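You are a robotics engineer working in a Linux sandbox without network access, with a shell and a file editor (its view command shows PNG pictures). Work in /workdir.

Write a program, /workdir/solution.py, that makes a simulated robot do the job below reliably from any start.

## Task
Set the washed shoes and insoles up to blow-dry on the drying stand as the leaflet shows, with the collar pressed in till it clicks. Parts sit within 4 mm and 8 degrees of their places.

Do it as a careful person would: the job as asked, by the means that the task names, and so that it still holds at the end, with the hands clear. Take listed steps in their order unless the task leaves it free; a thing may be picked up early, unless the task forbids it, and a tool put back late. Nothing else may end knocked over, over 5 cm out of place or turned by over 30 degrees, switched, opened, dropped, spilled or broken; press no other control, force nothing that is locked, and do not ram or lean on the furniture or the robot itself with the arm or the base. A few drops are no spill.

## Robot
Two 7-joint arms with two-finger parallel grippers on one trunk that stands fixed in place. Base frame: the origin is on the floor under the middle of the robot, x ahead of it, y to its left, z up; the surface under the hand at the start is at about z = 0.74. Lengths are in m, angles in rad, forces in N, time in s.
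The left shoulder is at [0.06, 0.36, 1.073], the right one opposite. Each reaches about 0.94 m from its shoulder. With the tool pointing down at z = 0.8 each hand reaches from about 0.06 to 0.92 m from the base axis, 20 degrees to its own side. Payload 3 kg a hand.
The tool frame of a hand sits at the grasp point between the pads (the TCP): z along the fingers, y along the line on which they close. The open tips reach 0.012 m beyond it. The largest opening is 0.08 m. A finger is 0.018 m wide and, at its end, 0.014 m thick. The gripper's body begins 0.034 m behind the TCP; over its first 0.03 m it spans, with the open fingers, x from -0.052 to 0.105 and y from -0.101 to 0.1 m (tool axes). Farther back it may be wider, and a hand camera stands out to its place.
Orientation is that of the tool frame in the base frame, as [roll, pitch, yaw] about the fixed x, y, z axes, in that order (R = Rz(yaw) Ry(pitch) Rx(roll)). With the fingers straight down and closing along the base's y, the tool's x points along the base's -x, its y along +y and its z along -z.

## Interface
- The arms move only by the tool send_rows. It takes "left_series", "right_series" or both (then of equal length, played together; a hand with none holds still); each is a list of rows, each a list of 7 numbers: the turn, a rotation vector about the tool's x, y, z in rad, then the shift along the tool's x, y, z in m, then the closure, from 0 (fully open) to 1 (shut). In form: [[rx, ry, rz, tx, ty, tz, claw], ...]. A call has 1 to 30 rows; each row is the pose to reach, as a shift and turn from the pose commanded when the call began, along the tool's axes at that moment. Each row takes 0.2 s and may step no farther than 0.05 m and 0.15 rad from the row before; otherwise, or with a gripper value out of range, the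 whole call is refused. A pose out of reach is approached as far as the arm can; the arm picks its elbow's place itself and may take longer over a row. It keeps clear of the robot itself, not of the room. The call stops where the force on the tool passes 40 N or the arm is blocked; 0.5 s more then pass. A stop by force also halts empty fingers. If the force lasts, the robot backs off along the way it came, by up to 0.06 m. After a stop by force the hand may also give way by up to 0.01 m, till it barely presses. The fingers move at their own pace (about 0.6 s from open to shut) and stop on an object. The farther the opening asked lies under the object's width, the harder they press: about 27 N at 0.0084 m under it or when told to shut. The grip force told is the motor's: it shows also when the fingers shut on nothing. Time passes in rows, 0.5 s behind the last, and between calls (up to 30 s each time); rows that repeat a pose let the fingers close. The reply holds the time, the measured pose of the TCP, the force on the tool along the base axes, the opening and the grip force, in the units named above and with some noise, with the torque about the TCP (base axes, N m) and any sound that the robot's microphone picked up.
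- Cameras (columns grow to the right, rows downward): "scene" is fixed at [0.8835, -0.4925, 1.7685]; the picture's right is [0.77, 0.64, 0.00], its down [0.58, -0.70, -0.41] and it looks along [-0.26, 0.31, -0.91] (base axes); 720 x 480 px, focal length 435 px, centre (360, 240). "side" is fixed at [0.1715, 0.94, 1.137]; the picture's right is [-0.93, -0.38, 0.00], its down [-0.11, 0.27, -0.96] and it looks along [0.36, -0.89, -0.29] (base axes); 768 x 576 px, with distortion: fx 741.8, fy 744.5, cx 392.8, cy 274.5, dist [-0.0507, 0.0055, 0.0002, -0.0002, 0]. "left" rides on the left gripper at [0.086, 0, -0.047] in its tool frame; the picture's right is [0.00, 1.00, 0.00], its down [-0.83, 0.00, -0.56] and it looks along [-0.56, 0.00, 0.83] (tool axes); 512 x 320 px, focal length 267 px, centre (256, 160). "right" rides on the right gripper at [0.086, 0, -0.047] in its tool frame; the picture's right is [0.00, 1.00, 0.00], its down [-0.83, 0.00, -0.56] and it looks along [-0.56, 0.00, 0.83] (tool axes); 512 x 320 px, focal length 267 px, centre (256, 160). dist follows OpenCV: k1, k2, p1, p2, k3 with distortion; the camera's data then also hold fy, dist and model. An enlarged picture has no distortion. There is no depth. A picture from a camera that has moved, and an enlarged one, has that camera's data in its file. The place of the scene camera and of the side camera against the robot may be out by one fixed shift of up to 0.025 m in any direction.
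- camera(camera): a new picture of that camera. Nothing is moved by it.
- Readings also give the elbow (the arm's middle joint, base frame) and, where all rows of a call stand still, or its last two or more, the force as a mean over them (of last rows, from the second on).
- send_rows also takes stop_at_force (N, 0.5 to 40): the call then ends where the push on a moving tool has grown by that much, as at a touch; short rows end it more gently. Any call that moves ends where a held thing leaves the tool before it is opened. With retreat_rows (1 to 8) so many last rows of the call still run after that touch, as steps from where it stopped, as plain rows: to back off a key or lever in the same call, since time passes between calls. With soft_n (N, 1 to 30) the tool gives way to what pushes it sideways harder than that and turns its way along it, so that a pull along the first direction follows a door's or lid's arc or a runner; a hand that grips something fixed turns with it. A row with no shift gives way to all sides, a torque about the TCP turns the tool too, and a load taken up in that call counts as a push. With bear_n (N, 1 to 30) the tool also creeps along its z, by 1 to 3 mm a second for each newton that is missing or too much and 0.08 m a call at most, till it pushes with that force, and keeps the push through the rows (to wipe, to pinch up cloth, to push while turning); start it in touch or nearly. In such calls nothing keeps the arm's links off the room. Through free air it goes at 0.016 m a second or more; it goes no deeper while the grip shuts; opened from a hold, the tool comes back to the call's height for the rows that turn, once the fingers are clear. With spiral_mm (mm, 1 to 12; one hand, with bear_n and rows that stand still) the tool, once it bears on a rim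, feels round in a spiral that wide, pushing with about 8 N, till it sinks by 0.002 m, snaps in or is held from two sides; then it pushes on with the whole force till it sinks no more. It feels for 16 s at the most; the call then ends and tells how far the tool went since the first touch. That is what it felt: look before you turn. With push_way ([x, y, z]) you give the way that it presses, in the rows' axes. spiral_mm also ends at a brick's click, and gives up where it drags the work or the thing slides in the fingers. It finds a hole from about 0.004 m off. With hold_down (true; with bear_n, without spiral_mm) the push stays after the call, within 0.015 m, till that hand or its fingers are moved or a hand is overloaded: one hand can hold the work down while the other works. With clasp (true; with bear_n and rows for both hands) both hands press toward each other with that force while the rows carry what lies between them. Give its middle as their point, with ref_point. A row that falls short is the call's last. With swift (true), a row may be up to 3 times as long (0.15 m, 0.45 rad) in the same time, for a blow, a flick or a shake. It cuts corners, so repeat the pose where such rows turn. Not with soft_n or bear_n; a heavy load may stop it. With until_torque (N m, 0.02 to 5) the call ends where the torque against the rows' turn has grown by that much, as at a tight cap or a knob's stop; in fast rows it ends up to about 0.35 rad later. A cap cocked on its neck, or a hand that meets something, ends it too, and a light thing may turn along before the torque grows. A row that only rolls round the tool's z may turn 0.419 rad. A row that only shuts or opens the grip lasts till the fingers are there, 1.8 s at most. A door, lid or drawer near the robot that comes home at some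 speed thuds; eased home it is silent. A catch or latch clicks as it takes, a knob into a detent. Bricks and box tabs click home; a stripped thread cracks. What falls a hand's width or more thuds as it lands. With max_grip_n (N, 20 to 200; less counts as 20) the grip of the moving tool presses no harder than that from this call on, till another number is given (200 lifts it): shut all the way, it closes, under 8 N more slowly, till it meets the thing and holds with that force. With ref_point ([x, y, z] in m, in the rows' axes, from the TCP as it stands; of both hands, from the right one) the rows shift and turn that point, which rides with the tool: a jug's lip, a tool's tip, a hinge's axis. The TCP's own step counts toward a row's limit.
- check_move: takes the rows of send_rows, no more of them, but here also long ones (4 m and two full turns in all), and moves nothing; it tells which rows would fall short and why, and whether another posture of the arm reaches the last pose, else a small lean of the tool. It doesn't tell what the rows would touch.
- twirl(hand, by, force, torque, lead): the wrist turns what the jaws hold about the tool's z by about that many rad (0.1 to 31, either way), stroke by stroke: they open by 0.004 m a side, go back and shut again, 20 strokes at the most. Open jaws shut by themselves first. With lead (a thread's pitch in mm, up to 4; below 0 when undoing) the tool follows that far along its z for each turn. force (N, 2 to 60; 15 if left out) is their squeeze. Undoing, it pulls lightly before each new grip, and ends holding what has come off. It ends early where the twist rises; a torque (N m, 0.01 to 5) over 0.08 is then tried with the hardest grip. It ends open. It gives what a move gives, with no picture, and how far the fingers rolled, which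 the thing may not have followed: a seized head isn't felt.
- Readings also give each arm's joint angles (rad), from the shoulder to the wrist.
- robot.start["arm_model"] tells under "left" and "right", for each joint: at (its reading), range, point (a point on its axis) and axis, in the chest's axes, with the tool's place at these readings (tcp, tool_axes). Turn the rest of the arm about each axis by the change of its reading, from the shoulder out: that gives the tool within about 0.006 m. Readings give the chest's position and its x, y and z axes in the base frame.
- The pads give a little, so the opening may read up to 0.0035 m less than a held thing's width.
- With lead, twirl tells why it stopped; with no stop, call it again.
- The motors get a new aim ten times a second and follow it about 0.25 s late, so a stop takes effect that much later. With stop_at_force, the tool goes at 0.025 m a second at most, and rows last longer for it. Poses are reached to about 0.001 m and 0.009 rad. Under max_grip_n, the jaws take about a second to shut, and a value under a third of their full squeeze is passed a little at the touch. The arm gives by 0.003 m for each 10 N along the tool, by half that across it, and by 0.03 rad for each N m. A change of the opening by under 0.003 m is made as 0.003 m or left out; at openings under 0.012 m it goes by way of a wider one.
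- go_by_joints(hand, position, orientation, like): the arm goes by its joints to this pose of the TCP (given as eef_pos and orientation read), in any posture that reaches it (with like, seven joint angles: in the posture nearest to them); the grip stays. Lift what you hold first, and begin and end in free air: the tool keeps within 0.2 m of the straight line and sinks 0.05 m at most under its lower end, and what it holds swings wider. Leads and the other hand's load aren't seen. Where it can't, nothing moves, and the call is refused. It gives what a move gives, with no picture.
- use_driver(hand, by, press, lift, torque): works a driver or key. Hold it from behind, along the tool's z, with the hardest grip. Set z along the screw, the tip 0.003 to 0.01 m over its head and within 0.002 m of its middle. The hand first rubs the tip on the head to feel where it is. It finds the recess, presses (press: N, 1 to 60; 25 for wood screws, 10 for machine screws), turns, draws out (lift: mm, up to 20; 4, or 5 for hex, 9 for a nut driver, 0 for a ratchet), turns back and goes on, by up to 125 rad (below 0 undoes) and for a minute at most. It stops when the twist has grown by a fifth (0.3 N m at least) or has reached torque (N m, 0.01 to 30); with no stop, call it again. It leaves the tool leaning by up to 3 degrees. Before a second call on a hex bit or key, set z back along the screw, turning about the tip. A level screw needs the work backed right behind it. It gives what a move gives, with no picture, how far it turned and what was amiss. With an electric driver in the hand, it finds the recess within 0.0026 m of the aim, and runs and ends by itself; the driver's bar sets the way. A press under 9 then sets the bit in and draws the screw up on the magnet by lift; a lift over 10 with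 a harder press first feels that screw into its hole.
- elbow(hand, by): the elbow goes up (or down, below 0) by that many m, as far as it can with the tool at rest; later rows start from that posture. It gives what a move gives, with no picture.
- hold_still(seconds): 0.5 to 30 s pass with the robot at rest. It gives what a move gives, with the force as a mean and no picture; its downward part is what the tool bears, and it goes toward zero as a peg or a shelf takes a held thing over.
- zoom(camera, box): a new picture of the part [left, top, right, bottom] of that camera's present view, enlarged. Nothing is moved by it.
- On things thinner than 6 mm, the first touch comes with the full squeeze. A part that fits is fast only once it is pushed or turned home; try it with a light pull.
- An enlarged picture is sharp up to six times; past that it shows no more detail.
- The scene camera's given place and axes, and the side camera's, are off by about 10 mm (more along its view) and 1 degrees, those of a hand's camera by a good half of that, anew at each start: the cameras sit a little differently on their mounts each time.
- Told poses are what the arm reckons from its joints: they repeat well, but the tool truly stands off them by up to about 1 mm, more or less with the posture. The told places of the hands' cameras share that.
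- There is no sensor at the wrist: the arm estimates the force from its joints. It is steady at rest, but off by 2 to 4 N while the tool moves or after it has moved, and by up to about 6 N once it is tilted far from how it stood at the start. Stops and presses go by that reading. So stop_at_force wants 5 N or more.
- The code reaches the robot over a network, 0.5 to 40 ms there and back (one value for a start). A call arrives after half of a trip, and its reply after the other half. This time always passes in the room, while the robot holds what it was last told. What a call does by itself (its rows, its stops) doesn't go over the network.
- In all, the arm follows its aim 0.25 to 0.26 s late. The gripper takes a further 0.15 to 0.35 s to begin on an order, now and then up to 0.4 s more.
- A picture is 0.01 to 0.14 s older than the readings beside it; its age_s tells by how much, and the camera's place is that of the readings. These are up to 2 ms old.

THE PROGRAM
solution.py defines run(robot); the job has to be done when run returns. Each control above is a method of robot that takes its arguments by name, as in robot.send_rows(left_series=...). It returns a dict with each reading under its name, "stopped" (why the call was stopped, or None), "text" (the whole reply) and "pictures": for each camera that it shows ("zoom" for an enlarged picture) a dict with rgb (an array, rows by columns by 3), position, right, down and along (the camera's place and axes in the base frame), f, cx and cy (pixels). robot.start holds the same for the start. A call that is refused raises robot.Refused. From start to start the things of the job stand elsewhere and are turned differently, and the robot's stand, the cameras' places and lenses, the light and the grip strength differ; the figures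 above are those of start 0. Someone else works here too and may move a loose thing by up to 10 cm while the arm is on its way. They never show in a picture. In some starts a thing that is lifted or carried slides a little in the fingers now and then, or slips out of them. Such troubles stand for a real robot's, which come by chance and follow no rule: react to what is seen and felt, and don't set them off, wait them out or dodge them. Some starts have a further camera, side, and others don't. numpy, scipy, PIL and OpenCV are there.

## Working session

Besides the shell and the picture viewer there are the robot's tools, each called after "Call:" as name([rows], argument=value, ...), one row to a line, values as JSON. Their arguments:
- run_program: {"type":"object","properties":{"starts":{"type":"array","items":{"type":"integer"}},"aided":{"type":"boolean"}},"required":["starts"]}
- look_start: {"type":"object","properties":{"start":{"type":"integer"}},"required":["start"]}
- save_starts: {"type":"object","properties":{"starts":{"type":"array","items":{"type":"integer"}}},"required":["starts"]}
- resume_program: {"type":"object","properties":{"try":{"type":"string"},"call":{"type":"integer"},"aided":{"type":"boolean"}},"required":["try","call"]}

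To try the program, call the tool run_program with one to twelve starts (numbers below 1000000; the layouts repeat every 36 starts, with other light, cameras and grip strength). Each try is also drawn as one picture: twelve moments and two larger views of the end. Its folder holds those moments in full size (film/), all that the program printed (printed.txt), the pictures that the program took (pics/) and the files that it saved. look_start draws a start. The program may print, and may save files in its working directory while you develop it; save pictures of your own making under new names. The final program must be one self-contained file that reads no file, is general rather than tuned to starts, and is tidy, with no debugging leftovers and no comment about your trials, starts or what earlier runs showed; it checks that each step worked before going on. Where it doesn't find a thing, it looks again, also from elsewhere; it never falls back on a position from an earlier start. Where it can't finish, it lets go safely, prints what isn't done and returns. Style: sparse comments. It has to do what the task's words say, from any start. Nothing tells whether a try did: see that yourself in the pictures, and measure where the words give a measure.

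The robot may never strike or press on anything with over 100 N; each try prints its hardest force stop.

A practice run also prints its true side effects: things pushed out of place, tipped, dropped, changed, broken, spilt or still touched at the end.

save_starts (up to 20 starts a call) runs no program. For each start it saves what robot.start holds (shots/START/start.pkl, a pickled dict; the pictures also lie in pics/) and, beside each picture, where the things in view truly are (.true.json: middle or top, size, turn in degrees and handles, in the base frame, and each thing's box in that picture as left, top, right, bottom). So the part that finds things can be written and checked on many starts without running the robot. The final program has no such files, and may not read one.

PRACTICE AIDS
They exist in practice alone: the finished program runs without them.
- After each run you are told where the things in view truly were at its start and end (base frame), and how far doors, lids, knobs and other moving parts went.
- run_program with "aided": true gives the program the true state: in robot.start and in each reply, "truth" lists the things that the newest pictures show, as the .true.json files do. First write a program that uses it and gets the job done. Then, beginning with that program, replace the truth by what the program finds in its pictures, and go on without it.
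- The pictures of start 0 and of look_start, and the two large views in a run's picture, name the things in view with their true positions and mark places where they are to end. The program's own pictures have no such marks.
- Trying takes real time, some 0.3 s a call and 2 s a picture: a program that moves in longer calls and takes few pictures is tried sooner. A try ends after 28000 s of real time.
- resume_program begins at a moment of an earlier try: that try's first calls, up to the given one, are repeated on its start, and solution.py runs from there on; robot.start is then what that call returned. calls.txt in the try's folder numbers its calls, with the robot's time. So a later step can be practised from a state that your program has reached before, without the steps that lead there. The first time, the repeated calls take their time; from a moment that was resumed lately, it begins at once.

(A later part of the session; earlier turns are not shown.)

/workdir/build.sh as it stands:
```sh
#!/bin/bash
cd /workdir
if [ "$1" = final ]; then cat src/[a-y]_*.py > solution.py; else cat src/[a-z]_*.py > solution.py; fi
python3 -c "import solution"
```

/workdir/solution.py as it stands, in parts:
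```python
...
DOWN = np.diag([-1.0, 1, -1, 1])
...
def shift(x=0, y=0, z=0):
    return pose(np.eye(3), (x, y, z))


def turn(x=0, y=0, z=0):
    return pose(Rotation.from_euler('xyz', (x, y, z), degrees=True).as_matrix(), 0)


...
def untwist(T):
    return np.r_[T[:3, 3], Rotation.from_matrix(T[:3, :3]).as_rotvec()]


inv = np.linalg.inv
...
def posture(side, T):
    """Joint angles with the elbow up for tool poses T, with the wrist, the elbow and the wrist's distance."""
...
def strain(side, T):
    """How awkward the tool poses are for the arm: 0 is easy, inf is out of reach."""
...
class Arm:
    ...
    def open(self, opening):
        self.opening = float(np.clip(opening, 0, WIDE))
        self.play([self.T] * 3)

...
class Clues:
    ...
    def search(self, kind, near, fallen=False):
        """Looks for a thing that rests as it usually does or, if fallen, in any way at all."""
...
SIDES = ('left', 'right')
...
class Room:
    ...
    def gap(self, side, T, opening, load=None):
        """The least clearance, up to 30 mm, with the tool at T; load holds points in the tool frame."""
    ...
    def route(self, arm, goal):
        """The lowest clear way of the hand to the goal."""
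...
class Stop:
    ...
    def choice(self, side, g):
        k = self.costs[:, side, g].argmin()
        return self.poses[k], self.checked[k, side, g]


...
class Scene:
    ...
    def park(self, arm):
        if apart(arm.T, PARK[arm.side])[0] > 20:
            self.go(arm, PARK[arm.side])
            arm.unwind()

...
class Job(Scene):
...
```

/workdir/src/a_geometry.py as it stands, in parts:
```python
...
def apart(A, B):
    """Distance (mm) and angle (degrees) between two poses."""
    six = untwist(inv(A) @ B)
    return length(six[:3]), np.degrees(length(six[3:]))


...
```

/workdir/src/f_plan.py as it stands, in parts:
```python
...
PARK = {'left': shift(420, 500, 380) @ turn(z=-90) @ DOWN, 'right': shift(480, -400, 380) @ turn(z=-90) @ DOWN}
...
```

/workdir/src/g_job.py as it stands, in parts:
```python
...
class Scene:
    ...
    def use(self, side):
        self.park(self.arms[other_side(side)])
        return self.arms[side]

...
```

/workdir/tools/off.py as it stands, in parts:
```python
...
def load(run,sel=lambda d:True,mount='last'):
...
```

```bash
cd /workdir && grep -hE "across|SHORT|MISHAP|TRUE (insole|spout)" runs/021_start*/log.txt | cut -c1-200
```

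```text
[64 120s] MISHAP the shoe is not where it was
[125 230s] across 1 0.92 [ 1.1  0.   0.6  0.  -0.1 -0. ] truth-est [-0.1 -0.2 -0.7] tilt 6/6
[131 234s] across 1 0.9 [ 0.   0.   0.7  0.   0.  -0. ] truth-est [-0.6 -0.4 -0.9] tilt 6/6
[159 281s] across 1 0.85 [ 0.4 -0.   1.3 -0.  -0.5  0. ] truth-est [ 0.2 -1.  -0.2] tilt 6/5
[165 284s] across 1 0.9 [-0.  -0.  -0.1 -0.   0.1  0. ] truth-est [ 0.   0.1 -0.2] tilt 6/6
[376 560s]   SHORT ["right hand out of reach, approached as far as the arm can: row 5 (row 5: the arm would meet the robot's body; short by 0.007 m and 0.0 rad)"]
[376 560s] MISHAP the right arm did not get there: out of reach
[378 564s]   SHORT ['right hand out of reach, approached as far as the arm can: row 3 (row 3: the arm would meet the other arm; short by 0.003 m and 0.0 rad)']
[378 564s] MISHAP the right arm did not get there: out of reach
[379 565s]   SHORT ['right hand out of reach, approached as far as the arm can: row 1 (row 1: the arm would meet the other arm; short by 0.011 m and 0.0 rad)']
[379 565s] MISHAP the right arm did not get there: out of reach
[380 566s]   SHORT ['right hand out of reach, approached as far as the arm can: row 1 (row 1: the arm would meet the other arm; short by 0.012 m and 0.0 rad)']
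[380 566s] MISHAP the right arm did not get there: out of reach
[381 567s]   SHORT ['right hand out of reach, approached as far as the arm can: row 1 (row 1: the arm would meet the other arm; short by 0.012 m and 0.0 rad)']
[381 567s] MISHAP the right arm did not get there: out of reach
[382 568s]   SHORT ['right hand out of reach, approached as far as the arm can: row 1 (row 1: the arm would meet the other arm; short by 0.012 m and 0.0 rad)']
[382 568s] MISHAP the right arm did not get there: out of reach
[383 569s]   SHORT ['right hand out of reach, approached as far as the arm can: row 1 (row 1: the arm would meet the other arm; short by 0.012 m and 0.0 rad)']
[383 569s] MISHAP the right arm did not get there: out of reach
[384 570s]   SHORT ['right hand out of reach, approached as far as the arm can: row 1 (row 1: the arm would meet the other arm; short by 0.012 m and 0.0 rad)']
[384 570s] MISHAP the right arm did not get there: out of reach
[385 571s]   SHORT ['right hand out of reach, approached as far as the arm can: row 1 (row 1: the arm would meet the other arm; short by 0.012 m and 0.0 rad)']
[385 571s] MISHAP the right arm did not get there: out of reach
[386 572s]   SHORT ['right hand out of reach, approached as far as the arm can: row 1 (row 1: the arm would meet the other arm; short by 0.012 m and 0.0 rad)']
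[386 572s] MISHAP the right arm did not get there: out of reach
[387 573s]   SHORT ['right hand out of reach, approached as far as the arm can: row 1 (row 1: the arm would meet the other arm; short by 0.012 m and 0.0 rad)']
[387 573s] MISHAP the right arm did not get there: out of reach
[388 574s]   SHORT ['right hand out of reach, approached as far as the arm can: row 1 (row 1: the arm would meet the other arm; short by 0.012 m and 0.0 rad)']
[388 574s] MISHAP the right arm did not get there: out of reach
[389 576s]   SHORT ['right hand out of reach, approached as far as the arm can: row 1 (row 1: the arm would meet the other arm; short by 0.012 m and 0.0 rad)']
[389 576s] MISHAP the right arm did not get there: out of reach
[390 576s]   SHORT ['right hand out of reach, approached as far as the arm can: row 1 (row 1: the arm would meet the other arm; short by 0.012 m and 0.0 rad)']
[390 576s] MISHAP the right arm did not get there: out of reach
[391 578s]   SHORT ['right hand out of reach, approached as far as the arm can: row 1 (row 1: the arm would meet the other arm; short by 0.012 m and 0.0 rad)']
[391 578s] MISHAP the right arm did not get there: out of reach
[392 579s]   SHORT ['right hand out of reach, approached as far as the arm can: row 1 (row 1: the arm would meet the other arm; short by 0.012 m and 0.0 rad)']
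[392 579s] MISHAP the right arm did not get there: out of reach
[393 580s]   SHORT ['right hand out of reach, approached as far as the arm can: row 1 (row 1: the arm would meet the other arm; short by 0.012 m and 0.0 rad)']
[393 580s] MISHAP the right arm did not get there: out of reach
[394 581s]   SHORT ['right hand out of reach, approached as far as the arm can: row 1 (row 1: the arm would meet the other arm; short by 0.012 m and 0.0 rad)']
[394 581s] MISHAP the right arm did not get there: out of reach
[395 582s]   SHORT ['right hand out of reach, approached as far as the arm can: row 1 (row 1: the arm would meet the other arm; short by 0.012 m and 0.0 rad)']
[395 582s] MISHAP the right arm did not get there: out of reach
[396 583s]   SHORT ['right hand out of reach, approached as far as the arm can: row 1 (row 1: the arm would meet the other arm; short by 0.012 m and 0.0 rad)']
[396 583s] MISHAP the right arm did not get there: out of reach
[397 584s]   SHORT ['right hand out of reach, approached as far as the arm can: row 1 (row 1: the arm would meet the other arm; short by 0.012 m and 0.0 rad)']
[397 584s] MISHAP the right arm did not get there: out of reach
[398 585s]   SHORT ['right hand out of reach, approached as far as the arm can: row 1 (row 1: the arm would meet the other arm; short by 0.012 m and 0.0 rad)']
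[398 585s] MISHAP the right arm did not get there: out of reach
[399 586s]   SHORT ['right hand out of reach, approached as far as the arm can: row 1 (row 1: the arm would meet the other arm; short by 0.012 m and 0.0 rad)']
[399 586s] MISHAP the right arm did not get there: out of reach
[400 587s]   SHORT ['right hand out of reach, approached as far as the arm can: row 1 (row 1: the arm would meet the other arm; short by 0.012 m and 0.0 rad)']
[400 587s] MISHAP the right arm did not get there: out of reach
[401 588s]   SHORT ['right hand out of reach, approached as far as the arm can: row 1 (row 1: the arm would meet the other arm; short by 0.012 m and 0.0 rad)']
[401 588s] MISHAP the right arm did not get there: out of reach
[402 589s]   SHORT ['right hand out of reach, approached as far as the arm can: row 1 (row 1: the arm would meet the other arm; short by 0.012 m and 0.0 rad)']
[402 589s] MISHAP the right arm did not get there: out of reach
[403 590s]   SHORT ['right hand out of reach, approached as far as the arm can: row 1 (row 1: the arm would meet the other arm; short by 0.012 m and 0.0 rad)']
[403 590s] MISHAP the right arm did not get there: out of reach
[404 591s]   SHORT ['right hand out of reach, approached as far as the arm can: row 1 (row 1: the arm would meet the other arm; short by 0.012 m and 0.0 rad)']
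[404 591s] MISHAP the right arm did not get there: out of reach
[405 592s]   SHORT ['right hand out of reach, approached as far as the arm can: row 1 (row 1: the arm would meet the other arm; short by 0.012 m and 0.0 rad)']
[405 592s] MISHAP the right arm did not get there: out of reach
[406 594s]   SHORT ['right hand out of reach, approached as far as the arm can: row 1 (row 1: the arm would meet the other arm; short by 0.012 m and 0.0 rad)']
[406 594s] MISHAP the right arm did not get there: out of reach
[407 594s]   SHORT ['right hand out of reach, approached as far as the arm can: row 1 (row 1: the arm would meet the other arm; short by 0.012 m and 0.0 rad)']
[407 594s] MISHAP the right arm did not get there: out of reach
[408 596s]   SHORT ['right hand out of reach, approached as far as the arm can: row 1 (row 1: the arm would meet the other arm; short by 0.012 m and 0.0 rad)']
[408 596s] MISHAP the right arm did not get there: out of reach
[409 597s]   SHORT ['right hand out of reach, approached as far as the arm can: row 1 (row 1: the arm would meet the other arm; short by 0.012 m and 0.0 rad)']
[409 597s] MISHAP the right arm did not get there: out of reach
[410 598s]   SHORT ['right hand out of reach, approached as far as the arm can: row 1 (row 1: the arm would meet the other arm; short by 0.012 m and 0.0 rad)']
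[411 598s] TRUE insole [ 0.3 -1.8  0.8] 0.0 5
[411 598s] TRUE insole [-2.7  2.1  0.8] 0.0 5
[411 598s] TRUE spout [-2.9  0.1 -2.5] 0.0 4
[411 598s] TRUE spout [-2.5 -0.6 -2.5] 1.0 4
[87 142s] MISHAP the left arm fell short
[146 228s] across 1 0.92 [-1.3 -0.   0.1  0.  -0.3 -0. ] truth-est [ 0.9  0.3 -0.3] tilt 9/9
[152 231s] across 1 0.99 [ 0.   0.  -0.6  0.  -0.1  0. ] truth-est [ 1.5  0.4 -0.2] tilt 9/9
[181 272s] across 2 0.86 [ 0.4 -0.  -0.4 -0.  -0.1  0. ] truth-est [-0.1 -0.1 -0.2] tilt 6/6
[187 276s] across 60 0.82 [ 0.2 -0.   0.4 -0.   0.1  0. ] truth-est [-0.2  0.1  0.3] tilt 6/6
[307 416s] MISHAP the right arm fell short
[447 608s] TRUE insole [ 1.5 -1.   0.8] 0.0 5
[447 608s] TRUE insole [ 1.3 -2.3  0.8] 0.0 5
[447 608s] TRUE spout [-2.5  2.8 -2.5] -3.0 5
[447 608s] TRUE spout [-2.4 -0.9 -2.5] 2.0 4
[109 185s] across 1 0.95 [-1.1 -0.   0.4 -0.  -0.   0. ] truth-est [ 0.6 -1.   0.1] tilt 9/9
[115 189s] across 1 0.89 [ 0.5 -0.  -0.4  0.  -0.3 -0. ] truth-est [ 0.7 -0.3  0.4] tilt 9/9
[138 224s]   SHORT ['right hand out of reach, approached as far as the arm can: row 13 (row 13: the arm would meet the other arm; short by 0.008 m and 0.035 rad)']
[238 340s] MISHAP the right arm fell short
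[248 347s] MISHAP the right arm fell short
[258 354s] MISHAP the right arm fell short
[268 362s] MISHAP the right arm fell short
[278 369s] MISHAP the right arm fell short
[288 376s] MISHAP the right arm fell short
[297 383s] MISHAP the right arm fell short
[307 390s] MISHAP the right arm fell short
[317 398s] MISHAP the right arm fell short
[327 405s] MISHAP the right arm fell short
[337 412s] MISHAP the right arm fell short
[347 420s] MISHAP the right arm fell short
[361 433s] TRUE insole [ 0.3 -1.7  0.8] 0.0 5
[361 433s] TRUE insole [-3.3 -2.5  0.8] 0.0 5
[361 433s] TRUE spout [-3.2 88.5 -2.5] 0.0 4
[361 433s] TRUE spout [-3.2  0.5 -2.5] 0.0 4
[133 204s] across 1 0.9 [-0.9 -0.   0.4 -0.  -0.2 -0. ] truth-est [0.9 0.1 0.6] tilt 3/3
[139 207s] across 1 0.93 [-0.8  0.  -0.6  0.  -0.4 -0. ] truth-est [1.3 0.2 1.1] tilt 3/3
[167 252s] across 1 0.91 [-0.1 -0.   0.5  0.  -0.1 -0. ] truth-est [-1.9  0.3 -0.3] tilt 5/5
[173 255s] across 1 0.92 [ 0.3 -0.   0.5  0.  -0.1 -0. ] truth-est [-1.4 -0.1 -0.3] tilt 6/6
[209 304s] MISHAP the joiner does not go down into its place
[225 325s] MISHAP the joiner does not go down into its place
[241 351s] MISHAP the joiner does not go down into its place
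[257 377s] MISHAP the joiner does not go down into its place
[273 411s] MISHAP the joiner does not go down into its place
[289 440s] MISHAP the joiner does not go down into its place
[305 470s] MISHAP the joiner does not go down into its place
[321 497s] MISHAP the joiner does not go down into its place
[337 527s] MISHAP the joiner does not go down into its place
[353 559s] MISHAP the joiner does not go down into its place
[369 590s] MISHAP the joiner does not go down into its place
[440 668s] MISHAP the right arm fell short
[450 675s] MISHAP the right arm fell short
[477 704s] MISHAP the spout slipped out of the fingers
[515 775s] TRUE insole [-1.5 -1.2  0.8] 0.0 5
[515 775s] TRUE insole [1.1 2.2 0.8] 0.0 4
[515 775s] TRUE spout [-2.2 88.1 -2.5] 0.0 4
[515 775s] TRUE spout [-2.2  0.1 -2.5] 0.0 4
```

```bash
cd /workdir && awk '/plan dryer/{f=1} f' runs/021_start0/log.txt | cut -c1-200 | head -70
```

```text
[350 524s] plan dryer 26.8 2
[350 524s] TAKE right dryer grasp [   0.    0.   65. -100.   90.    0.] opening 69.5 tool [ 777.8 -403.2   25.1   -3.5    5.6  130. ]
[352 530s]  fit dryer 1 q 0.87 [ 735.8 -353.8   18.7   84.3    6.5   39.8] moved 0.5 0.4
[354 531s]  fit dryer 1 q 0.82 [ 734.8 -353.7   18.7   84.3    6.5   39.8] moved 1.0 0.1
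[360 539s]   open right 0 -> gap 51.5 F [0.3 1.5 0.3] q [-0.21  0.91  0.17  1.54 -0.27  0.59 -2.18]
[361 539s]  grip dryer q 0.86 delta [-0.1 -0.1 -0.6 -0.1 -0.8  0.6]
[361 539s] PUT [325.8  35.9  46.    0.    0.   17.2] tool [326.   35.4 111.1 146.   89.  -96.8] F [0.3 1.5 0.3]
[364 548s]  fit stand 1 q 0.88 [454.2   6.7  -0.    0.   -0.  167.3] moved 0.3 0.1
[365 548s]  grip dryer q 0.80 delta [-0.2 -0.1 -0.6  0.  -1.   0.6]
[369 551s]  fit stand 1 q 0.79 [453.6   6.3  -0.    0.   -0.  167.4] moved 0.7 0.0
[370 551s]  grip dryer q 0.81 delta [-0.1 -0.1 -0.6  0.1 -0.9  0.6]
[374 557s]   rows {'stop_at_force': 7} F [ 0.1 -1.9  0.3] gap 0.0515 STOP stopped in row 10 (right hand): FORCE []
[374 557s] touch: left 0.1
[374 557s] put: left 0.1
[375 558s]   open right 63.5 -> gap 63.6 F [ 0.1 -2.   0.6] q [ 1.24  0.91  0.1   1.64 -0.87  2.06 -0.39]
[376 560s]   SHORT ["right hand out of reach, approached as far as the arm can: row 5 (row 5: the arm would meet the robot's body; short by 0.007 m and 0.0 rad)"]
[376 560s] MISHAP the right arm did not get there: out of reach
[378 564s]   SHORT ['right hand out of reach, approached as far as the arm can: row 3 (row 3: the arm would meet the other arm; short by 0.003 m and 0.0 rad)']
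[378 564s] MISHAP the right arm did not get there: out of reach
[379 565s]   SHORT ['right hand out of reach, approached as far as the arm can: row 1 (row 1: the arm would meet the other arm; short by 0.011 m and 0.0 rad)']
[379 565s] MISHAP the right arm did not get there: out of reach
[380 566s]   SHORT ['right hand out of reach, approached as far as the arm can: row 1 (row 1: the arm would meet the other arm; short by 0.012 m and 0.0 rad)']
[380 566s] MISHAP the right arm did not get there: out of reach
[381 567s]   SHORT ['right hand out of reach, approached as far as the arm can: row 1 (row 1: the arm would meet the other arm; short by 0.012 m and 0.0 rad)']
[381 567s] MISHAP the right arm did not get there: out of reach
[382 568s]   SHORT ['right hand out of reach, approached as far as the arm can: row 1 (row 1: the arm would meet the other arm; short by 0.012 m and 0.0 rad)']
[382 568s] MISHAP the right arm did not get there: out of reach
[383 569s]   SHORT ['right hand out of reach, approached as far as the arm can: row 1 (row 1: the arm would meet the other arm; short by 0.012 m and 0.0 rad)']
[383 569s] MISHAP the right arm did not get there: out of reach
[384 570s]   SHORT ['right hand out of reach, approached as far as the arm can: row 1 (row 1: the arm would meet the other arm; short by 0.012 m and 0.0 rad)']
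[384 570s] MISHAP the right arm did not get there: out of reach
[385 571s]   SHORT ['right hand out of reach, approached as far as the arm can: row 1 (row 1: the arm would meet the other arm; short by 0.012 m and 0.0 rad)']
[385 571s] MISHAP the right arm did not get there: out of reach
[386 572s]   SHORT ['right hand out of reach, approached as far as the arm can: row 1 (row 1: the arm would meet the other arm; short by 0.012 m and 0.0 rad)']
[386 572s] MISHAP the right arm did not get there: out of reach
[387 573s]   SHORT ['right hand out of reach, approached as far as the arm can: row 1 (row 1: the arm would meet the other arm; short by 0.012 m and 0.0 rad)']
[387 573s] MISHAP the right arm did not get there: out of reach
[388 574s]   SHORT ['right hand out of reach, approached as far as the arm can: row 1 (row 1: the arm would meet the other arm; short by 0.012 m and 0.0 rad)']
[388 574s] MISHAP the right arm did not get there: out of reach
[389 576s]   SHORT ['right hand out of reach, approached as far as the arm can: row 1 (row 1: the arm would meet the other arm; short by 0.012 m and 0.0 rad)']
[389 576s] MISHAP the right arm did not get there: out of reach
[390 576s]   SHORT ['right hand out of reach, approached as far as the arm can: row 1 (row 1: the arm would meet the other arm; short by 0.012 m and 0.0 rad)']
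[390 576s] MISHAP the right arm did not get there: out of reach
[391 578s]   SHORT ['right hand out of reach, approached as far as the arm can: row 1 (row 1: the arm would meet the other arm; short by 0.012 m and 0.0 rad)']
[391 578s] MISHAP the right arm did not get there: out of reach
[392 579s]   SHORT ['right hand out of reach, approached as far as the arm can: row 1 (row 1: the arm would meet the other arm; short by 0.012 m and 0.0 rad)']
[392 579s] MISHAP the right arm did not get there: out of reach
[393 580s]   SHORT ['right hand out of reach, approached as far as the arm can: row 1 (row 1: the arm would meet the other arm; short by 0.012 m and 0.0 rad)']
[393 580s] MISHAP the right arm did not get there: out of reach
[394 581s]   SHORT ['right hand out of reach, approached as far as the arm can: row 1 (row 1: the arm would meet the other arm; short by 0.012 m and 0.0 rad)']
[394 581s] MISHAP the right arm did not get there: out of reach
[395 582s]   SHORT ['right hand out of reach, approached as far as the arm can: row 1 (row 1: the arm would meet the other arm; short by 0.012 m and 0.0 rad)']
[395 582s] MISHAP the right arm did not get there: out of reach
[396 583s]   SHORT ['right hand out of reach, approached as far as the arm can: row 1 (row 1: the arm would meet the other arm; short by 0.012 m and 0.0 rad)']
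[396 583s] MISHAP the right arm did not get there: out of reach
[397 584s]   SHORT ['right hand out of reach, approached as far as the arm can: row 1 (row 1: the arm would meet the other arm; short by 0.012 m and 0.0 rad)']
[397 584s] MISHAP the right arm did not get there: out of reach
[398 585s]   SHORT ['right hand out of reach, approached as far as the arm can: row 1 (row 1: the arm would meet the other arm; short by 0.012 m and 0.0 rad)']
[398 585s] MISHAP the right arm did not get there: out of reach
[399 586s]   SHORT ['right hand out of reach, approached as far as the arm can: row 1 (row 1: the arm would meet the other arm; short by 0.012 m and 0.0 rad)']
[399 586s] MISHAP the right arm did not get there: out of reach
[400 587s]   SHORT ['right hand out of reach, approached as far as the arm can: row 1 (row 1: the arm would meet the other arm; short by 0.012 m and 0.0 rad)']
[400 587s] MISHAP the right arm did not get there: out of reach
[401 588s]   SHORT ['right hand out of reach, approached as far as the arm can: row 1 (row 1: the arm would meet the other arm; short by 0.012 m and 0.0 rad)']
[401 588s] MISHAP the right arm did not get there: out of reach
[402 589s]   SHORT ['right hand out of reach, approached as far as the arm can: row 1 (row 1: the arm would meet the other arm; short by 0.012 m and 0.0 rad)']
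[402 589s] MISHAP the right arm did not get there: out of reach
[403 590s]   SHORT ['right hand out of reach, approached as far as the arm can: row 1 (row 1: the arm would meet the other arm; short by 0.012 m and 0.0 rad)']
[403 590s] MISHAP the right arm did not get there: out of reach
[404 591s]   SHORT ['right hand out of reach, approached as far as the arm can: row 1 (row 1: the arm would meet the other arm; short by 0.012 m and 0.0 rad)']
```

```bash
cd /workdir && sed -n '/^\[19[0-9] /,/^\[226 /p' runs/021_start4/log.txt | cut -c1-260 | head -40; echo ....; sed -n '/^\[42[0-9] /,/^\[478 /p' runs/021_start4/log.txt | grep -v " fit " | cut -c1-220 | head -40
```

```text
[192 282s]   open right 0 -> gap 19.2 F [-0.3 -0.2  1.6] q [-0.15  0.68  0.66  2.09 -0.73  0.62 -0.21]
[193 282s]  grip joiner q 0.93 delta [-0.1  0.1 -0.5  0.2 -0.2 -0. ]
[193 282s] PUT [ 803.4 -100.2   18.    -0.     0.    68.9] tool [ 803.4 -100.2   71.    -0.     0.    68.9] F [-0.3 -0.2  1.6]
[196 287s]  fit stand 1 q 0.87 [748.5 -38.9   0.   -0.   -0.  -81.2] moved 1.3 0.0
[197 287s]  grip joiner q 0.94 delta [ 0.   0.1 -0.6  0.1 -0.2  0. ]
[201 290s]  fit stand 1 q 0.88 [748.6 -38.7   0.   -0.   -0.  -81.2] moved 0.2 0.0
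[202 290s]  grip joiner q 0.96 delta [ 0.   0.1 -0.6  0.1 -0.2  0. ]
[206 295s]   rows {'stop_at_force': 7} F [-0.1 -0.3  1.4] gap 0.0185 STOP stopped in row 8 (right hand): FORCE []
[206 295s] touch: left 9.6
[207 297s]   rows {'bear_n': 9, 'soft_n': 5} F [-1.3 -1.2  8.6] gap 0.0185 STOP  []
[207 297s] bear: left 9.5 off [-0.5 -0.9  0.   0.4  0.   0. ]
[208 303s]   SPIRAL ['the right tool went since the first touch: [-0.0028, -0.0023, 0.0003]', 'stopped in row 8 (right hand): it sank and bears again, or is held from two sides; the commanded pose is now the measured one']
[208 303s]   rows {'bear_n': 9, 'spiral_mm': 3} F [1.7 2.  0. ] gap 0.0185 STOP stopped in row 8 (right hand): it sank and bears again, or is held from two sides; the commanded pose is now the measured one []
[208 303s] spiral: left 9.8 off [ 2.9  0.8 -0.   0.9 -0.8 -0.7]
[209 304s] MISHAP the joiner does not go down into its place
[209 304s] plan joiner 12.6 1
[209 304s] PUT [802.5 -99.2  18.   -0.    0.   68.8] tool [802.6 -99.1  70.9  -0.1  -0.   68.8] F [-1.1  0.2 -0.6]
[212 307s] TRUTH off pipe joiner 9.3 [804. -99.  99.] -145.0 2
[212 307s]  fit stand 1 q 0.86 [749.1 -38.8   0.   -0.   -0.  -81.2] moved 0.5 0.0
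[213 307s]  grip joiner q 0.50 delta [ 3.4  0.2 -0.1  0.3  1.1 -0. ]
[217 310s] TRUTH off pipe joiner 10.1 [806. -95.  76.] -145.0 3
[217 310s]  fit stand 1 q 0.90 [748.4 -38.9   0.   -0.   -0.  -81.1] moved 0.7 0.1
[218 310s]  grip joiner q 0.55 delta [2.4 0.4 0.1 0.3 2.1 0. ]
[222 314s]   rows {'stop_at_force': 7} F [-0.2  0.6  1.5] gap 0.0185 STOP stopped in row 3 (right hand): FORCE []
[222 314s] touch: left 31.9
[223 316s]   rows {'bear_n': 9, 'soft_n': 5} F [-2.5  0.1  8.9] gap 0.0185 STOP  []
[223 316s] bear: left 31.7 off [-0.2  0.3  0.   0.  -0.  -0.1]
[224 323s]   SPIRAL ['the right tool went since the first touch: [-0.0013, -0.0037, -0.0238]', 'stopped in row 8 (right hand): it sank and bears again, or is held from two sides; the commanded pose is now the measured one']
[224 323s]   rows {'bear_n': 9, 'spiral_mm': 3} F [-0.4  0.6  1.4] gap 0.0185 STOP stopped in row 8 (right hand): it sank and bears again, or is held from two sides; the commanded pose is now the measured one []
[224 323s] spiral: left 8.0 off [ 3.7  0.1 -0.2  0.6 -0.3 -0.1]
[225 325s] MISHAP the joiner does not go down into its place
[225 325s] plan joiner 37.2 1
[225 325s] PUT [802.4 -99.3  18.   -0.    0.   38.9] tool [804.5 -98.   71.7   0.1  -2.4  38.9] F [-0.2  0.1 -1.2]
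[228 328s]  fit stand 1 q 0.91 [748.4 -39.    0.   -0.   -0.  -81.1] moved 0.1 0.0
[229 328s]  grip joiner q 0.49 delta [ 2.  -0.  -0.3 -0.4  0.4  0. ]
[233 332s] TRUTH off pipe joiner 8.6 [804. -99.  77.] -175.0 2
[233 332s]  fit stand 1 q 0.94 [748.4 -38.6  -0.   -0.   -0.  -81.2] moved 0.5 0.1
[234 332s]  grip joiner q 0.58 delta [2.1 0.9 0.8 0.4 5.8 0. ]
[238 336s]   rows {'stop_at_force': 7} F [-0.2  1.2  1.9] gap 0.0185 STOP stopped in row 3 (right hand): FORCE []
[238 336s] touch: left 31.0
....
[425 654s]   open right 0 -> gap 20.6 F [-1.1  1.2  0.9] q [-0.18  0.78  0.22  1.71 -0.25  0.68 -1.01]
[426 654s]  grip spout q 0.86 delta [-0.1  0.   0.8 -0.1  0.2 -0.1]
[426 654s] PUT [796.5 -63.   56.   -0.    0.  -81.4] tool [799.1 -79.9 103.    0.   -0.   98.6] F [-1.1  1.2  0.9]
[430 658s]  grip spout q 0.84 delta [ 0.   0.1  0.6 -0.1  0.3 -0.1]
[435 662s]  grip spout q 0.84 delta [-0.   0.1  0.7 -0.2  0.3 -0.1]
[440 668s] MISHAP the right arm fell short
[440 668s] plan spout 12.8 1
[440 668s] PUT [796.6 -62.9  56.   -0.    0.  -81.1] tool [799.3 -79.6 102.9  -0.2  -0.1  98.8] F [-1.7  0.1  9.4]
[445 670s]  grip spout q 0.85 delta [ 0.3  0.1  0.1 -0.2 -0.2 -0. ]
[450 675s] MISHAP the right arm fell short
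[450 675s] plan spout 37.9 1
[450 675s] PUT [796.4 -62.9  56.   -0.    0.  -81.2] tool [799.  -79.2 102.3  -0.1   0.3  98.8] F [-1.4  1.3  9.9]
[455 678s]  grip spout q 0.83 delta [ 0.3  0.1  0.2 -0.1 -0.2 -0. ]
[459 682s]   rows {'stop_at_force': 7} F [-0.6  1.3  1.7] gap 0.0203 STOP stopped in row 2 (right hand): FORCE []
[459 682s] touch: left 0.7
[460 684s]   rows {'bear_n': 10} F [-0.8  1.5  7.9] gap 0.0203 STOP  []
[460 684s] put: left 0.5
[461 686s]   open right 32.3 -> gap 32.5 F [-0.8  1.2  0.6] q [ 0.2   1.15  0.33  0.88 -0.33  1.16 -1.24]
[464 688s] placed [-0.1  0.2  0.  -0.   0.  -0.1] [0.2 0.1]
[464 688s] plan spout 12.2 1
[464 688s] TAKE right spout grasp [  17.    0.   47.    0.    0. -180.] opening 40 tool [ 659.1 -352.3   47.    -0.    -0.   108.9]
[474 701s]   open right 0 -> gap 20.3 F [0.1 0.  0.3] q [-0.3   0.64  0.31  2.01 -0.35  0.55 -1.65]
[475 701s]  grip spout q 0.86 delta [-0.   0.   0.8 -0.7  0.   0. ]
[475 701s] PUT [709.7 -76.3  56.   -0.    0.  -81.2] tool [712.3 -93.1 103.    0.   -0.   98.8] F [0.1 0.  0.3]
[477 704s]   rows {} F [-1.6 -1.2 -0.6] gap 0.0 STOP stopped in row 7 (right hand): the held thing left the tool; the commanded pose is now the measured one []
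[477 704s] MISHAP the spout slipped out of the fingers
[480 714s] TRUTH off air spout 212.2 [ 684. -230.   19.] 140.0 97
[484 721s] find spout 1.43 [ 701.7 -208.2   22.8  -97.5   -9.8  140.2]
[490 735s] find spout 1.45 [ 701.7 -208.    22.8  -97.2   -9.7  140.3]
[490 735s] plan shoe 39.5 1
[492 748s]   unwind right None
[492 748s] TAKE left shoe grasp [ 14.   0.  40.   0.  30. 180.] opening 58.5 tool [786.8  14.2  52.    0.   30.   99.3]
[503 766s]   open left 0 -> gap 51.8 F [-1.6  1.5 -1.3] q [0.31 1.11 0.12 1.14 0.56 0.71 1.68]
[504 766s]  grip shoe q 0.87 delta [ 0.8  0.2 -0.1  0.6 -0.6 -0.3]
[504 766s] PUT [782.1  26.4  12.   -0.    0.  -81.1] tool [784.3  12.6  52.    0.   30.   98.9] F [-1.6  1.5 -1.3]
[507 767s]  grip shoe q 0.89 delta [ 0.2  0.   0.1  0.6 -1.1 -0.3]
[511 771s]   rows {'stop_at_force': 7} F [-1.9  1.8 -1.9] gap 0.0518 STOP stopped in row 2 (left hand): FORCE []
[511 771s] touch: left -0.8
[511 771s] put: left -0.8
[512 773s]   open left 63.8 -> gap 63.7 F [-2.2  1.6 -1.9] q [0.31 1.1  0.12 1.15 0.56 0.7  1.68]
```

```bash
cd /workdir && grep -B5 -m1 "fell short" runs/021_start2/log.txt | cut -c1-200; grep -B4 "fell short" runs/021_start1/log.txt | cut -c1-200;  awk '/plan spout/{f=1} /plan cartridge/{f=0} f' runs/021_start1/log.txt | cut -c1-200 | grep -v "fit stand" | tail -42
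```

```text
[224 324s] PUT [771.  -66.   56.   -0.   -0.  -90.8] tool [770.8 -83.  103.    0.    0.   89.2] F [-2.4  0.3  0. ]
[227 331s]  fit stand 1 q 0.91 [727.6 -34.9  -0.    0.   -0.  -90.7] moved 0.1 0.1
[228 331s]  grip spout q 0.85 delta [0.3 0.  0.4 0.  0.1 0. ]
[232 334s]  fit stand 1 q 0.91 [727.5 -34.8  -0.    0.   -0.  -90.6] moved 0.1 0.0
[233 334s]  grip spout q 0.85 delta [0.3 0.  0.5 0.  0.1 0.1]
[238 340s] MISHAP the right arm fell short
[76 134s]  fit stand 1 q 0.97 [676.4 -44.1  -0.    0.   -0.  -93.7] moved 0.6 0.1
[77 134s]  grip shoe q 0.94 delta [-0.7  0.8  0.3 -0.2  0.7 -0.3]
[81 137s]  fit stand 1 q 0.93 [676.6 -44.   -0.    0.   -0.  -93.7] moved 0.3 0.0
[82 137s]  grip shoe q 0.94 delta [-1.9  0.3  1.2 -0.4  1.9  0.1]
[87 142s] MISHAP the left arm fell short
--
[297 408s]  fit stand 1 q 0.93 [676.7 -43.5  -0.    0.   -0.  -93.8] moved 0.3 0.1
[298 408s]  grip spout q 0.84 delta [ 0.4  0.1  0.2 -0.   0.4  0. ]
[302 411s]  fit stand 1 q 0.91 [676.7 -43.2  -0.    0.   -0.  -93.7] moved 0.2 0.1
[303 411s]  grip spout q 0.78 delta [ 0.5  0.1  0.1 -0.1  0.3  0.1]
[307 416s] MISHAP the right arm fell short
[254 355s] plan spout 12.2 1
[254 355s] TAKE right spout grasp [  17.    0.   47.    0.    0. -180.] opening 40 tool [450.3 -63.8  47.   -0.   -0.   -1.7]
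[256 358s]  fit spout 1 q 0.87 [467.5 -64.   -0.    0.    0.  178.6] moved 0.4 0.3
[258 359s]  fit spout 1 q 0.85 [467.3 -63.5  -0.    0.    0.  178.5] moved 0.5 0.1
[264 367s]   open right 0 -> gap 20.6 F [0.  0.2 1.7] q [ 0.17  0.46  0.41  2.38 -0.48  0.39  1.01]
[265 367s]  grip spout q 0.83 delta [-0.3  0.2 -0.1 -0.5 -0.2  0.1]
[265 367s] PUT [718.5 -76.8  56.    0.   -0.  -93.8] tool [717.3 -93.8 103.   -0.    0.   86.2] F [0.  0.2 1.7]
[269 373s]  grip spout q 0.83 delta [-0.1  0.2 -0.3 -0.4 -0.1  0.1]
[274 377s]  grip spout q 0.82 delta [-0.1  0.2 -0.4 -0.4 -0.2  0.2]
[278 382s]   rows {'stop_at_force': 7} F [-0.8 -0.2  3. ] gap 0.0206 STOP stopped in row 9 (right hand): FORCE []
[278 382s] touch: left -0.3
[279 385s]   rows {'bear_n': 10} F [-2.3 -0.8 12.5] gap 0.0206 STOP  []
[279 385s] put: left -0.6
[280 386s]   open right 32.6 -> gap 32.6 F [-0.6 -0.3  3.1] q [-0.07  0.88  0.58  1.5  -0.56  0.93 -0.82]
[283 389s]  fit spout 1 q 0.74 [718.6 -76.3  56.    0.   -0.  -94.1] moved 0.8 0.4
[283 389s] placed [-0.8  0.1  0.  -0.   0.  -0.4] [0.8 0.4]
[283 389s] plan spout 12.2 1
[283 389s] TAKE right spout grasp [  17.    0.   47.    0.    0. -180.] opening 40 tool [ 603.5 -541.9   47.     0.    -0.   152.4]
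[285 393s]  fit spout 1 q 0.84 [ 588.6 -533.2    0.    -0.     0.   -27.8] moved 0.8 0.1
[287 394s]  fit spout 1 q 0.84 [ 588.3 -533.     0.    -0.     0.   -27.7] moved 0.4 0.0
[293 402s]   open right 0 -> gap 20.5 F [-1.1 -1.4  1. ] q [-1.    0.7   0.65  2.07 -0.74  0.62 -2.49]
[294 402s]  grip spout q 0.82 delta [0.4 0.  0.3 0.  0.3 0. ]
[294 402s] PUT [630.7 -71.4  56.    0.   -0.  -93.7] tool [629.6 -88.3 103.   -0.    0.   86.3] F [-1.1 -1.4  1. ]
[298 408s]  grip spout q 0.84 delta [ 0.4  0.1  0.2 -0.   0.4  0. ]
[303 411s]  grip spout q 0.78 delta [ 0.5  0.1  0.1 -0.1  0.3  0.1]
[307 416s] MISHAP the right arm fell short
[307 416s] plan spout 12.0 1
[307 416s] PUT [630.8 -70.8  56.    0.   -0.  -93.7] tool [629.7 -87.6 102.8  -0.1   0.   86.4] F [-1.2 -0.1 13.5]
[312 419s]  grip spout q 0.82 delta [ 0.7  0.1 -0.2 -0.  -0.3  0.1]
[316 424s]   rows {'stop_at_force': 7} F [-0.7  0.6  3.3] gap 0.0205 STOP stopped in row 2 (right hand): FORCE []
[316 424s] touch: left 0.2
[317 426s]   rows {'bear_n': 10} F [-1.5  1.2  9.4] gap 0.0205 STOP  []
[317 426s] put: left -0.1
[318 427s]   open right 32.5 -> gap 32.4 F [-0.9  1.7  1.1] q [-0.12  0.68  0.61  1.87 -0.56  0.78 -0.71]
[321 430s]  fit spout 1 q 0.78 [631.5 -70.1  56.    0.   -0.  -94.3] moved 1.4 0.5
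[321 430s] placed [-0.8  1.1  0.  -0.   0.  -0.5] [1.4 0.5]
```

```bash
cd /workdir && grep -A14 Traceback runs/021_start0/log.txt | grep -A1 "File" | grep -v "^--" | cut -c1-150 | tail -12; cp -r src bak/src3; cat src/[a-y]_*.py > solution.py; cat >> solution.py <<'E'

import pickle
def log(*a): pass
def run(robot):
    job = Job(robot); job.table.clear = 0; job.table.back = 1100; job.table.right = -580
    for arm in job.arms.values(): job.park(arm)
    R = np.random.default_rng(3); out = []
    room = job.room()
    while len(out) < 420:
        side = SIDES[len(out) % 2]; arm = job.arms[side]
        T = shift(R.uniform(280, 760), R.uniform(-330, 330), R.uniform(70, 330)) @ turn(z=R.uniform(0, 360)) @ turn(y=R.choice([30, 45, 60, 90, 90, 90])) @ turn(z=R.uniform(0, 360)) @ DOWN
        if strain(side, T) > 8 or room.gap(side, T, 80) < 10: continue
        try: poses = room.route(arm, T)
        except Mishap: continue
        pick = np.unique(np.linspace(0, len(poses) - 1, 14).round().astype(int))[1:]
        poses = [poses[k] for k in pick] or poses
        rows = [[*map(float, s[3:]), *map(float, s[:3] / 1000), 0] for s in [untwist(inv(arm.T) @ P) for P in poses]]
        try: r = robot.check_move(**{side + '_series': rows})
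        except robot.Refused as e: r = {'text': 'REFUSED ' + str(e)}
        if len(out) < 2: print({k: v for k, v in r.items() if k != 'pictures'})
        out.append((side, poses, r['text']))
    pickle.dump(out, open('probe.pkl', 'wb'))
E
```

```text
  File "solution.py", line 1751, in run
    try: _run(Spy(robot))
  File "solution.py", line 1648, in run
    Job(robot).work()
  File "solution.py", line 1642, in work
    self.park(arm)
  File "solution.py", line 1237, in park
    self.go(arm, PARK[arm.side])
  File "solution.py", line 1233, in go
    arm.follow(self.present(arm.held).route(arm, T))
```

Call:
run_program(starts=[0], aided=true)

```text
start 0: the program ran to its end; ended at 66 s after 422 calls; force stops 0; side effects: none; picture: runs/022_start0/film.png
truly, at the start (base frame, m): drying stand middle [0.454, 0.006, 0.761], turned 167.0 degrees; washed green shoe middle [0.485, 0.389, 0.774], turned 102.0 degrees; washed insole middle [0.673, 0.359, 0.782], turned -83.0 degrees; pipe joiner middle [0.561, -0.199, 0.771], turned 19.0 degrees; air spout middle [0.573, -0.433, 0.768], turned -80.0 degrees; washed green shoe middle [0.514, 0.221, 0.774], turned 5.0 degrees; washed insole middle [0.712, 0.363, 0.782], turned -83.0 degrees; pipe joiner middle [0.362, -0.224, 0.771], turned -17.0 degrees; air spout middle [0.717, -0.106, 0.768], turned -76.0 degrees; scent cartridge middle [0.513, -0.264, 0.751], turned -13.0 degrees; travel hair dryer middle [0.813, -0.38, 0.761], turned 40.0 degrees; dryer collar middle [0.733, -0.447, 0.76], turned 90.0 degrees; wooden dryer holder middle [0.738, -0.24, 0.758], turned -90.0 degrees; wooden insole holder middle [0.694, 0.361, 0.76], turned -83.0 degrees; leaflet middle [0.894, 0.036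, 0.873], turned -88.0 degrees
truly, at the end (base frame, m): drying stand middle [0.454, 0.006, 0.761], turned 167.0 degrees; washed green shoe middle [0.485, 0.389, 0.774], turned 102.0 degrees; washed insole middle [0.673, 0.359, 0.782], turned -83.0 degrees; pipe joiner middle [0.561, -0.199, 0.771], turned 19.0 degrees; air spout middle [0.573, -0.433, 0.768], turned -80.0 degrees; washed green shoe middle [0.514, 0.221, 0.774], turned 5.0 degrees; washed insole middle [0.712, 0.363, 0.782], turned -83.0 degrees; pipe joiner middle [0.362, -0.224, 0.771], turned -17.0 degrees; air spout middle [0.717, -0.106, 0.768], turned -76.0 degrees; scent cartridge middle [0.513, -0.264, 0.751], turned -13.0 degrees; travel hair dryer middle [0.813, -0.38, 0.761], turned 40.0 degrees; dryer collar middle [0.733, -0.447, 0.76], turned 90.0 degrees
'yaw': -13.0, 'tilt': 0, 'foot_top_z': [0.74, 0.763]}, {'name': 'travel hair dryer', 'centre': [0.813, -0.38, 0.761], 'size': [0.141, 0.056, 0.14], 'yaw': 40.0, 'tilt': 85, 'foot_top_z': [0.72, 0.803]}, {'name': 'dryer collar', 'centre': [0.733, -0.447, 0.76], 'size': [0.056, 0.056, 0.04], 'yaw': 90.0, 'tilt': 0, 'foot_top_z': [0.74, 0.78]}]}
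{'stopped': None, 'text': 'right hand would fall short: row 9, 10, 11, 12, 13 (row 9: joint 2, 7 at its end (1 is at the shoulder); short by 0.006 m and 1.745 rad; another posture of the arm reaches the last pose)', 'right hand would fall short': 'row 9, 10, 11, 12, 13 (row 9: joint 2, 7 at its end (1 is at the shoulder); short by 0.006 m and 1.745 rad; another posture of the arm reaches the last pose)', 'truth': [{'name': 'drying stand', 'centre': [0.454, 0.006, 0.761], 'size': [0.34, 0.23, 0.042], 'yaw': 167.0, 'tilt': 0, 'foot_top_z': [0.74, 0.782]}, {'name': 'washed green shoe', 'centre': [0.485, 0.389, 0.774], 'size': [0.185, 0.067, 0.068], 'yaw': 102.0, 'tilt': 0, 'foot_top_z': [0.74, 0.808]}, {'name': 'washed insole', 'centre': [0.673, 0.359, 0.782], 'size': [0.164, 0.004, 0.063], 'yaw': -83.0, 'tilt': 3, 'foot_top_z': [0.75, 0.813]}, {'name': 'pipe joiner', 'centre': [0.561, -0.199, 0.771], 'size': [0.029, 0.029, 0.062], 'yaw': 19.0, 'tilt': 0, 'foot_top_z': [0.74, 0.802]}, {'name': 'air spout', 'centre': [0.573, -0.433, 0.768], 'size': [0.103, 0.028, 0.057], 'yaw': -80.0, 'tilt': 0, 'foot_top_z': [0.74, 0.797]}, {'name': 'washed green shoe', 'centre': [0.514, 0.221, 0.774], 'size': [0.185, 0.067, 0.068], 'yaw': 5.0, 'tilt': 0, 'foot_top_z': [0.74, 0.808]}, {'name': 'washed insole', 'centre': [0.712, 0.363, 0.782], 'size': [0.164, 0.004, 0.063], 'yaw': -83.0, 'tilt': 3, 'foot_top_z': [0.75, 0.813]}, {'name': 'pipe joiner', 'centre': [0.362, -0.224, 0.771], 'size': [0.029, 0.029, 0.062], 'yaw': -17.0, 'tilt': 0, 'foot_top_z': [0.74, 0.802]}, {'name': 'air spout', 'centre': [0.717, -0.106, 0.768], 'size': [0.103, 0.028, 0.057], 'yaw': -76.0, 'tilt': 0, 'foot_top_z': [0.74, 0.797]}, {'name': 'scent cartridge', 'centre': [0.513, -0.264, 0.751], 'size': [0.044, 0.044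, 0.023], 'yaw': -13.0, 'tilt': 0, 'foot_top_z': [0.74, 0.763]}, {'name': 'travel hair dryer', 'centre': [0.813, -0.38, 0.761], 'size': [0.141, 0.056, 0.14], 'yaw': 40.0, 'tilt': 85, 'foot_top_z': [0.72, 0.803]}, {'name': 'dryer collar', 'centre': [0.733, -0.447, 0.76], 'size': [0.056, 0.056, 0.04], 'yaw': 90.0, 'tilt': 0, 'foot_top_z': [0.74, 0.78]}]}
```

```bash
cd /workdir && ./build.sh && cat > tmp/pr.py <<'E'
import pickle,re,collections,numpy as np
from solution import *
D=pickle.load(open('runs/022_start0/probe.pkl','rb'))
C=collections.Counter()
rows=[]
for side,poses,text in D:
    m=re.search(r'\(row (\d+): ([^;]*);',text)
    why=m.group(2) if m else 'ok' if 'short' not in text else text[:60]
    C[why]+=1
    k=int(m.group(1))-1 if m else len(poses)-1
    rows.append((side,why,k,poses,text))
for k,v in C.most_common(): print(v,k)
print(D[0][2][:200])
for side,why,k,poses,text in rows:
    if 'body' in why or 'other' in why:
        T=poses[k]; j,w,e,s=posture(side,T); sg=1 if side=='left' else -1
        print(side[0],why[19:32],k,len(poses),'tcp',(T[:3,3]*(1,sg,1)).round(),'wrist',(w*(1,sg,1)).round(),'elbow',(e*(1,sg,1)).round(),j.round(1), 'other' in text.split(';')[-1])
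E
./py tmp/pr.py | head -70; python3 - <<'E'
import pickle,glob
d=pickle.load(open(sorted(glob.glob('/workdir/shots/*/start.pkl'))[0],'rb'))
print([j['range'] for j in d['arm_model']['right']['joints']] if 'joints' in d['arm_model']['right'] else d['arm_model']['right'].keys())
E
```

```text
300 ok
57 joint 2, 7 at its end (1 is at the shoulder)
36 joint 7 at its end (1 is at the shoulder)
10 the arm would meet the robot's body
3 the arm would meet the other arm
3 the arm is stretched
2 joint 5, 7 at its end (1 is at the shoulder)
2 joint 2, 6 at its end (1 is at the shoulder)
2 joint 5, 6 at its end (1 is at the shoulder)
2 joint 2, 4 at its end (1 is at the shoulder)
1 joint 4 at its end (1 is at the shoulder)
1 joint 1, 2 at its end (1 is at the shoulder)
1 joint 1 at its end (1 is at the shoulder)
every row is in reach
l the robot's b 9 13 tcp [ 321. -126.  466.] wrist [126. -39. 535.] elbow [ 65. 330. 658.] [ 1.4 -0.2  0.   2.3 -1.5  1.3 -2.9] True
r the robot's b 9 13 tcp [342. 139. 205.] wrist [166. 141. 345.] elbow [ 63. 353. 660.] [ 1.1 -0.2  0.   2.9 -1.6  1.2  0.7] True
r the other arm 9 13 tcp [327. -95. 321.] wrist [ 120. -151.  389.] elbow [ 81. 176. 602.] [ 1.5  0.3  0.   2.  -1.3  1.9  1.5] True
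r the robot's b 8 13 tcp [352.  38. 272.] wrist [234.  13. 461.] elbow [ 81. 318. 656.] [ 1.1 -0.1  0.   2.4 -0.7  1.2 -0.3] True
r the robot's b 10 13 tcp [ 339. -187.  230.] wrist [ 219. -147.  416.] elbow [116. 183. 602.] [ 1.3  0.3  0.   1.9 -0.8  1.1  0.1] False
r the robot's b 11 13 tcp [364. 170. 151.] wrist [432. 138. 363.] elbow [182. 287. 627.] [ 0.5  0.2  0.   2.3  0.   1.4 -1.1] True
l the other arm 8 13 tcp [ 352. -147.  399.] wrist [ 137. -146.  467.] elbow [ 83. 210. 622.] [ 1.4  0.2  0.   2.  -1.4  1.7  1.4] True
r the robot's b 11 13 tcp [319. -81. 175.] wrist [ 262. -151.  381.] elbow [138. 163. 582.] [ 1.2  0.4  0.   1.9 -0.4  1.5 -0.5] True
r the robot's b 10 13 tcp [391. 275. 200.] wrist [490. 119. 329.] elbow [235. 262. 591.] [ 0.5  0.4  0.   2.1 -0.4  1.9 -1. ] True
r the other arm 10 13 tcp [ 328. -178.  165.] wrist [ 145. -246.  278.] elbow [100.  79. 495.] [ 1.4  0.8  0.   1.6 -1.1  1.7  0.9] False
l the robot's b 6 13 tcp [404. 320. 299.] wrist [218. 325. 426.] elbow [-116.  399.  605.] [ 0.2 -0.8  0.   3.1 -1.2  0.5 -0.1] True
r the robot's b 10 13 tcp [ 325. -145.  301.] wrist [ 137. -207.  408.] elbow [ 89. 145. 577.] [ 1.4  0.5  0.   1.8 -1.1  1.8  0.2] False
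l the robot's b 12 13 tcp [343. -27. 123.] wrist [202.  21. 292.] elbow [119. 218. 621.] [ 1.2  0.2  0.   2.5 -1.7  0.9  1.8] True
dict_keys(['at', 'range', 'point', 'axis', 'slides', 'tcp', 'tool_axes'])
```

```bash
cd /workdir && cat >> tmp/pr.py <<'E'
import matplotlib; matplotlib.use('Agg'); import matplotlib.pyplot as plt
f,ax=plt.subplots(1,2,figsize=(14,7))
for side,why,k,poses,text in rows:
    sg=1 if side=='left' else -1
    big=max(apart(PARK[side],P)[1] for P in poses[:k+1])>165
    good=poses if why=='ok' else poses[:k]
    if len(good):
        j,w,e,s=posture(side,np.array(good)); ax[0].plot(w[:,1]*sg,w[:,0],'g.',ms=3); ax[1].plot(w[:,0],w[:,2],'g.',ms=3)
    if why!='ok' and not big:
        j,w,e,s=posture(side,poses[k]); c='r' if 'body' in why else 'm' if 'other' in why else 'b'
        ax[0].plot(w[1]*sg,w[0],c+'o'); ax[1].plot(w[0],w[2],c+'o')
        if c=='b': print('##',side,why[:24],k,j.round(2),s.round(),text[text.index('short by'):][:34])
plt.savefig('tmp/m.png',dpi=70)
E
./py tmp/pr.py | grep "##" | head -40; python3 - <<'E'
import pickle,glob
d=pickle.load(open(sorted(glob.glob('/workdir/shots/*/start.pkl'))[0],'rb'))
print(d['arm_model']['right']['range'],d['arm_model']['left']['range'])
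E
```

```text
[[-2.86234, 2.86234], [-1.72788, 1.72788], [-2.86234, 2.86234], [0.10472, 3.03687], [-2.86234, 2.86234], [-0.57596, 3.12414], [-3.64774, 2.07694]] [[-2.86234, 2.86234], [-1.72788, 1.72788], [-2.86234, 2.86234], [0.10472, 3.03687], [-2.86234, 2.86234], [-0.57596, 3.12414], [-3.64774, 2.07694]]Traceback (most recent call last):
  File "/workdir/tmp/pr.py", line 18, in <module>
    import matplotlib; matplotlib.use('Agg'); import matplotlib.pyplot as plt
    ^^^^^^^^^^^^^^^^^
ModuleNotFoundError: No module named 'matplotlib'
```

View /workdir/tmp/m.png

```text
The path /workdir/tmp/m.png does not exist. Please provide a valid path.
```

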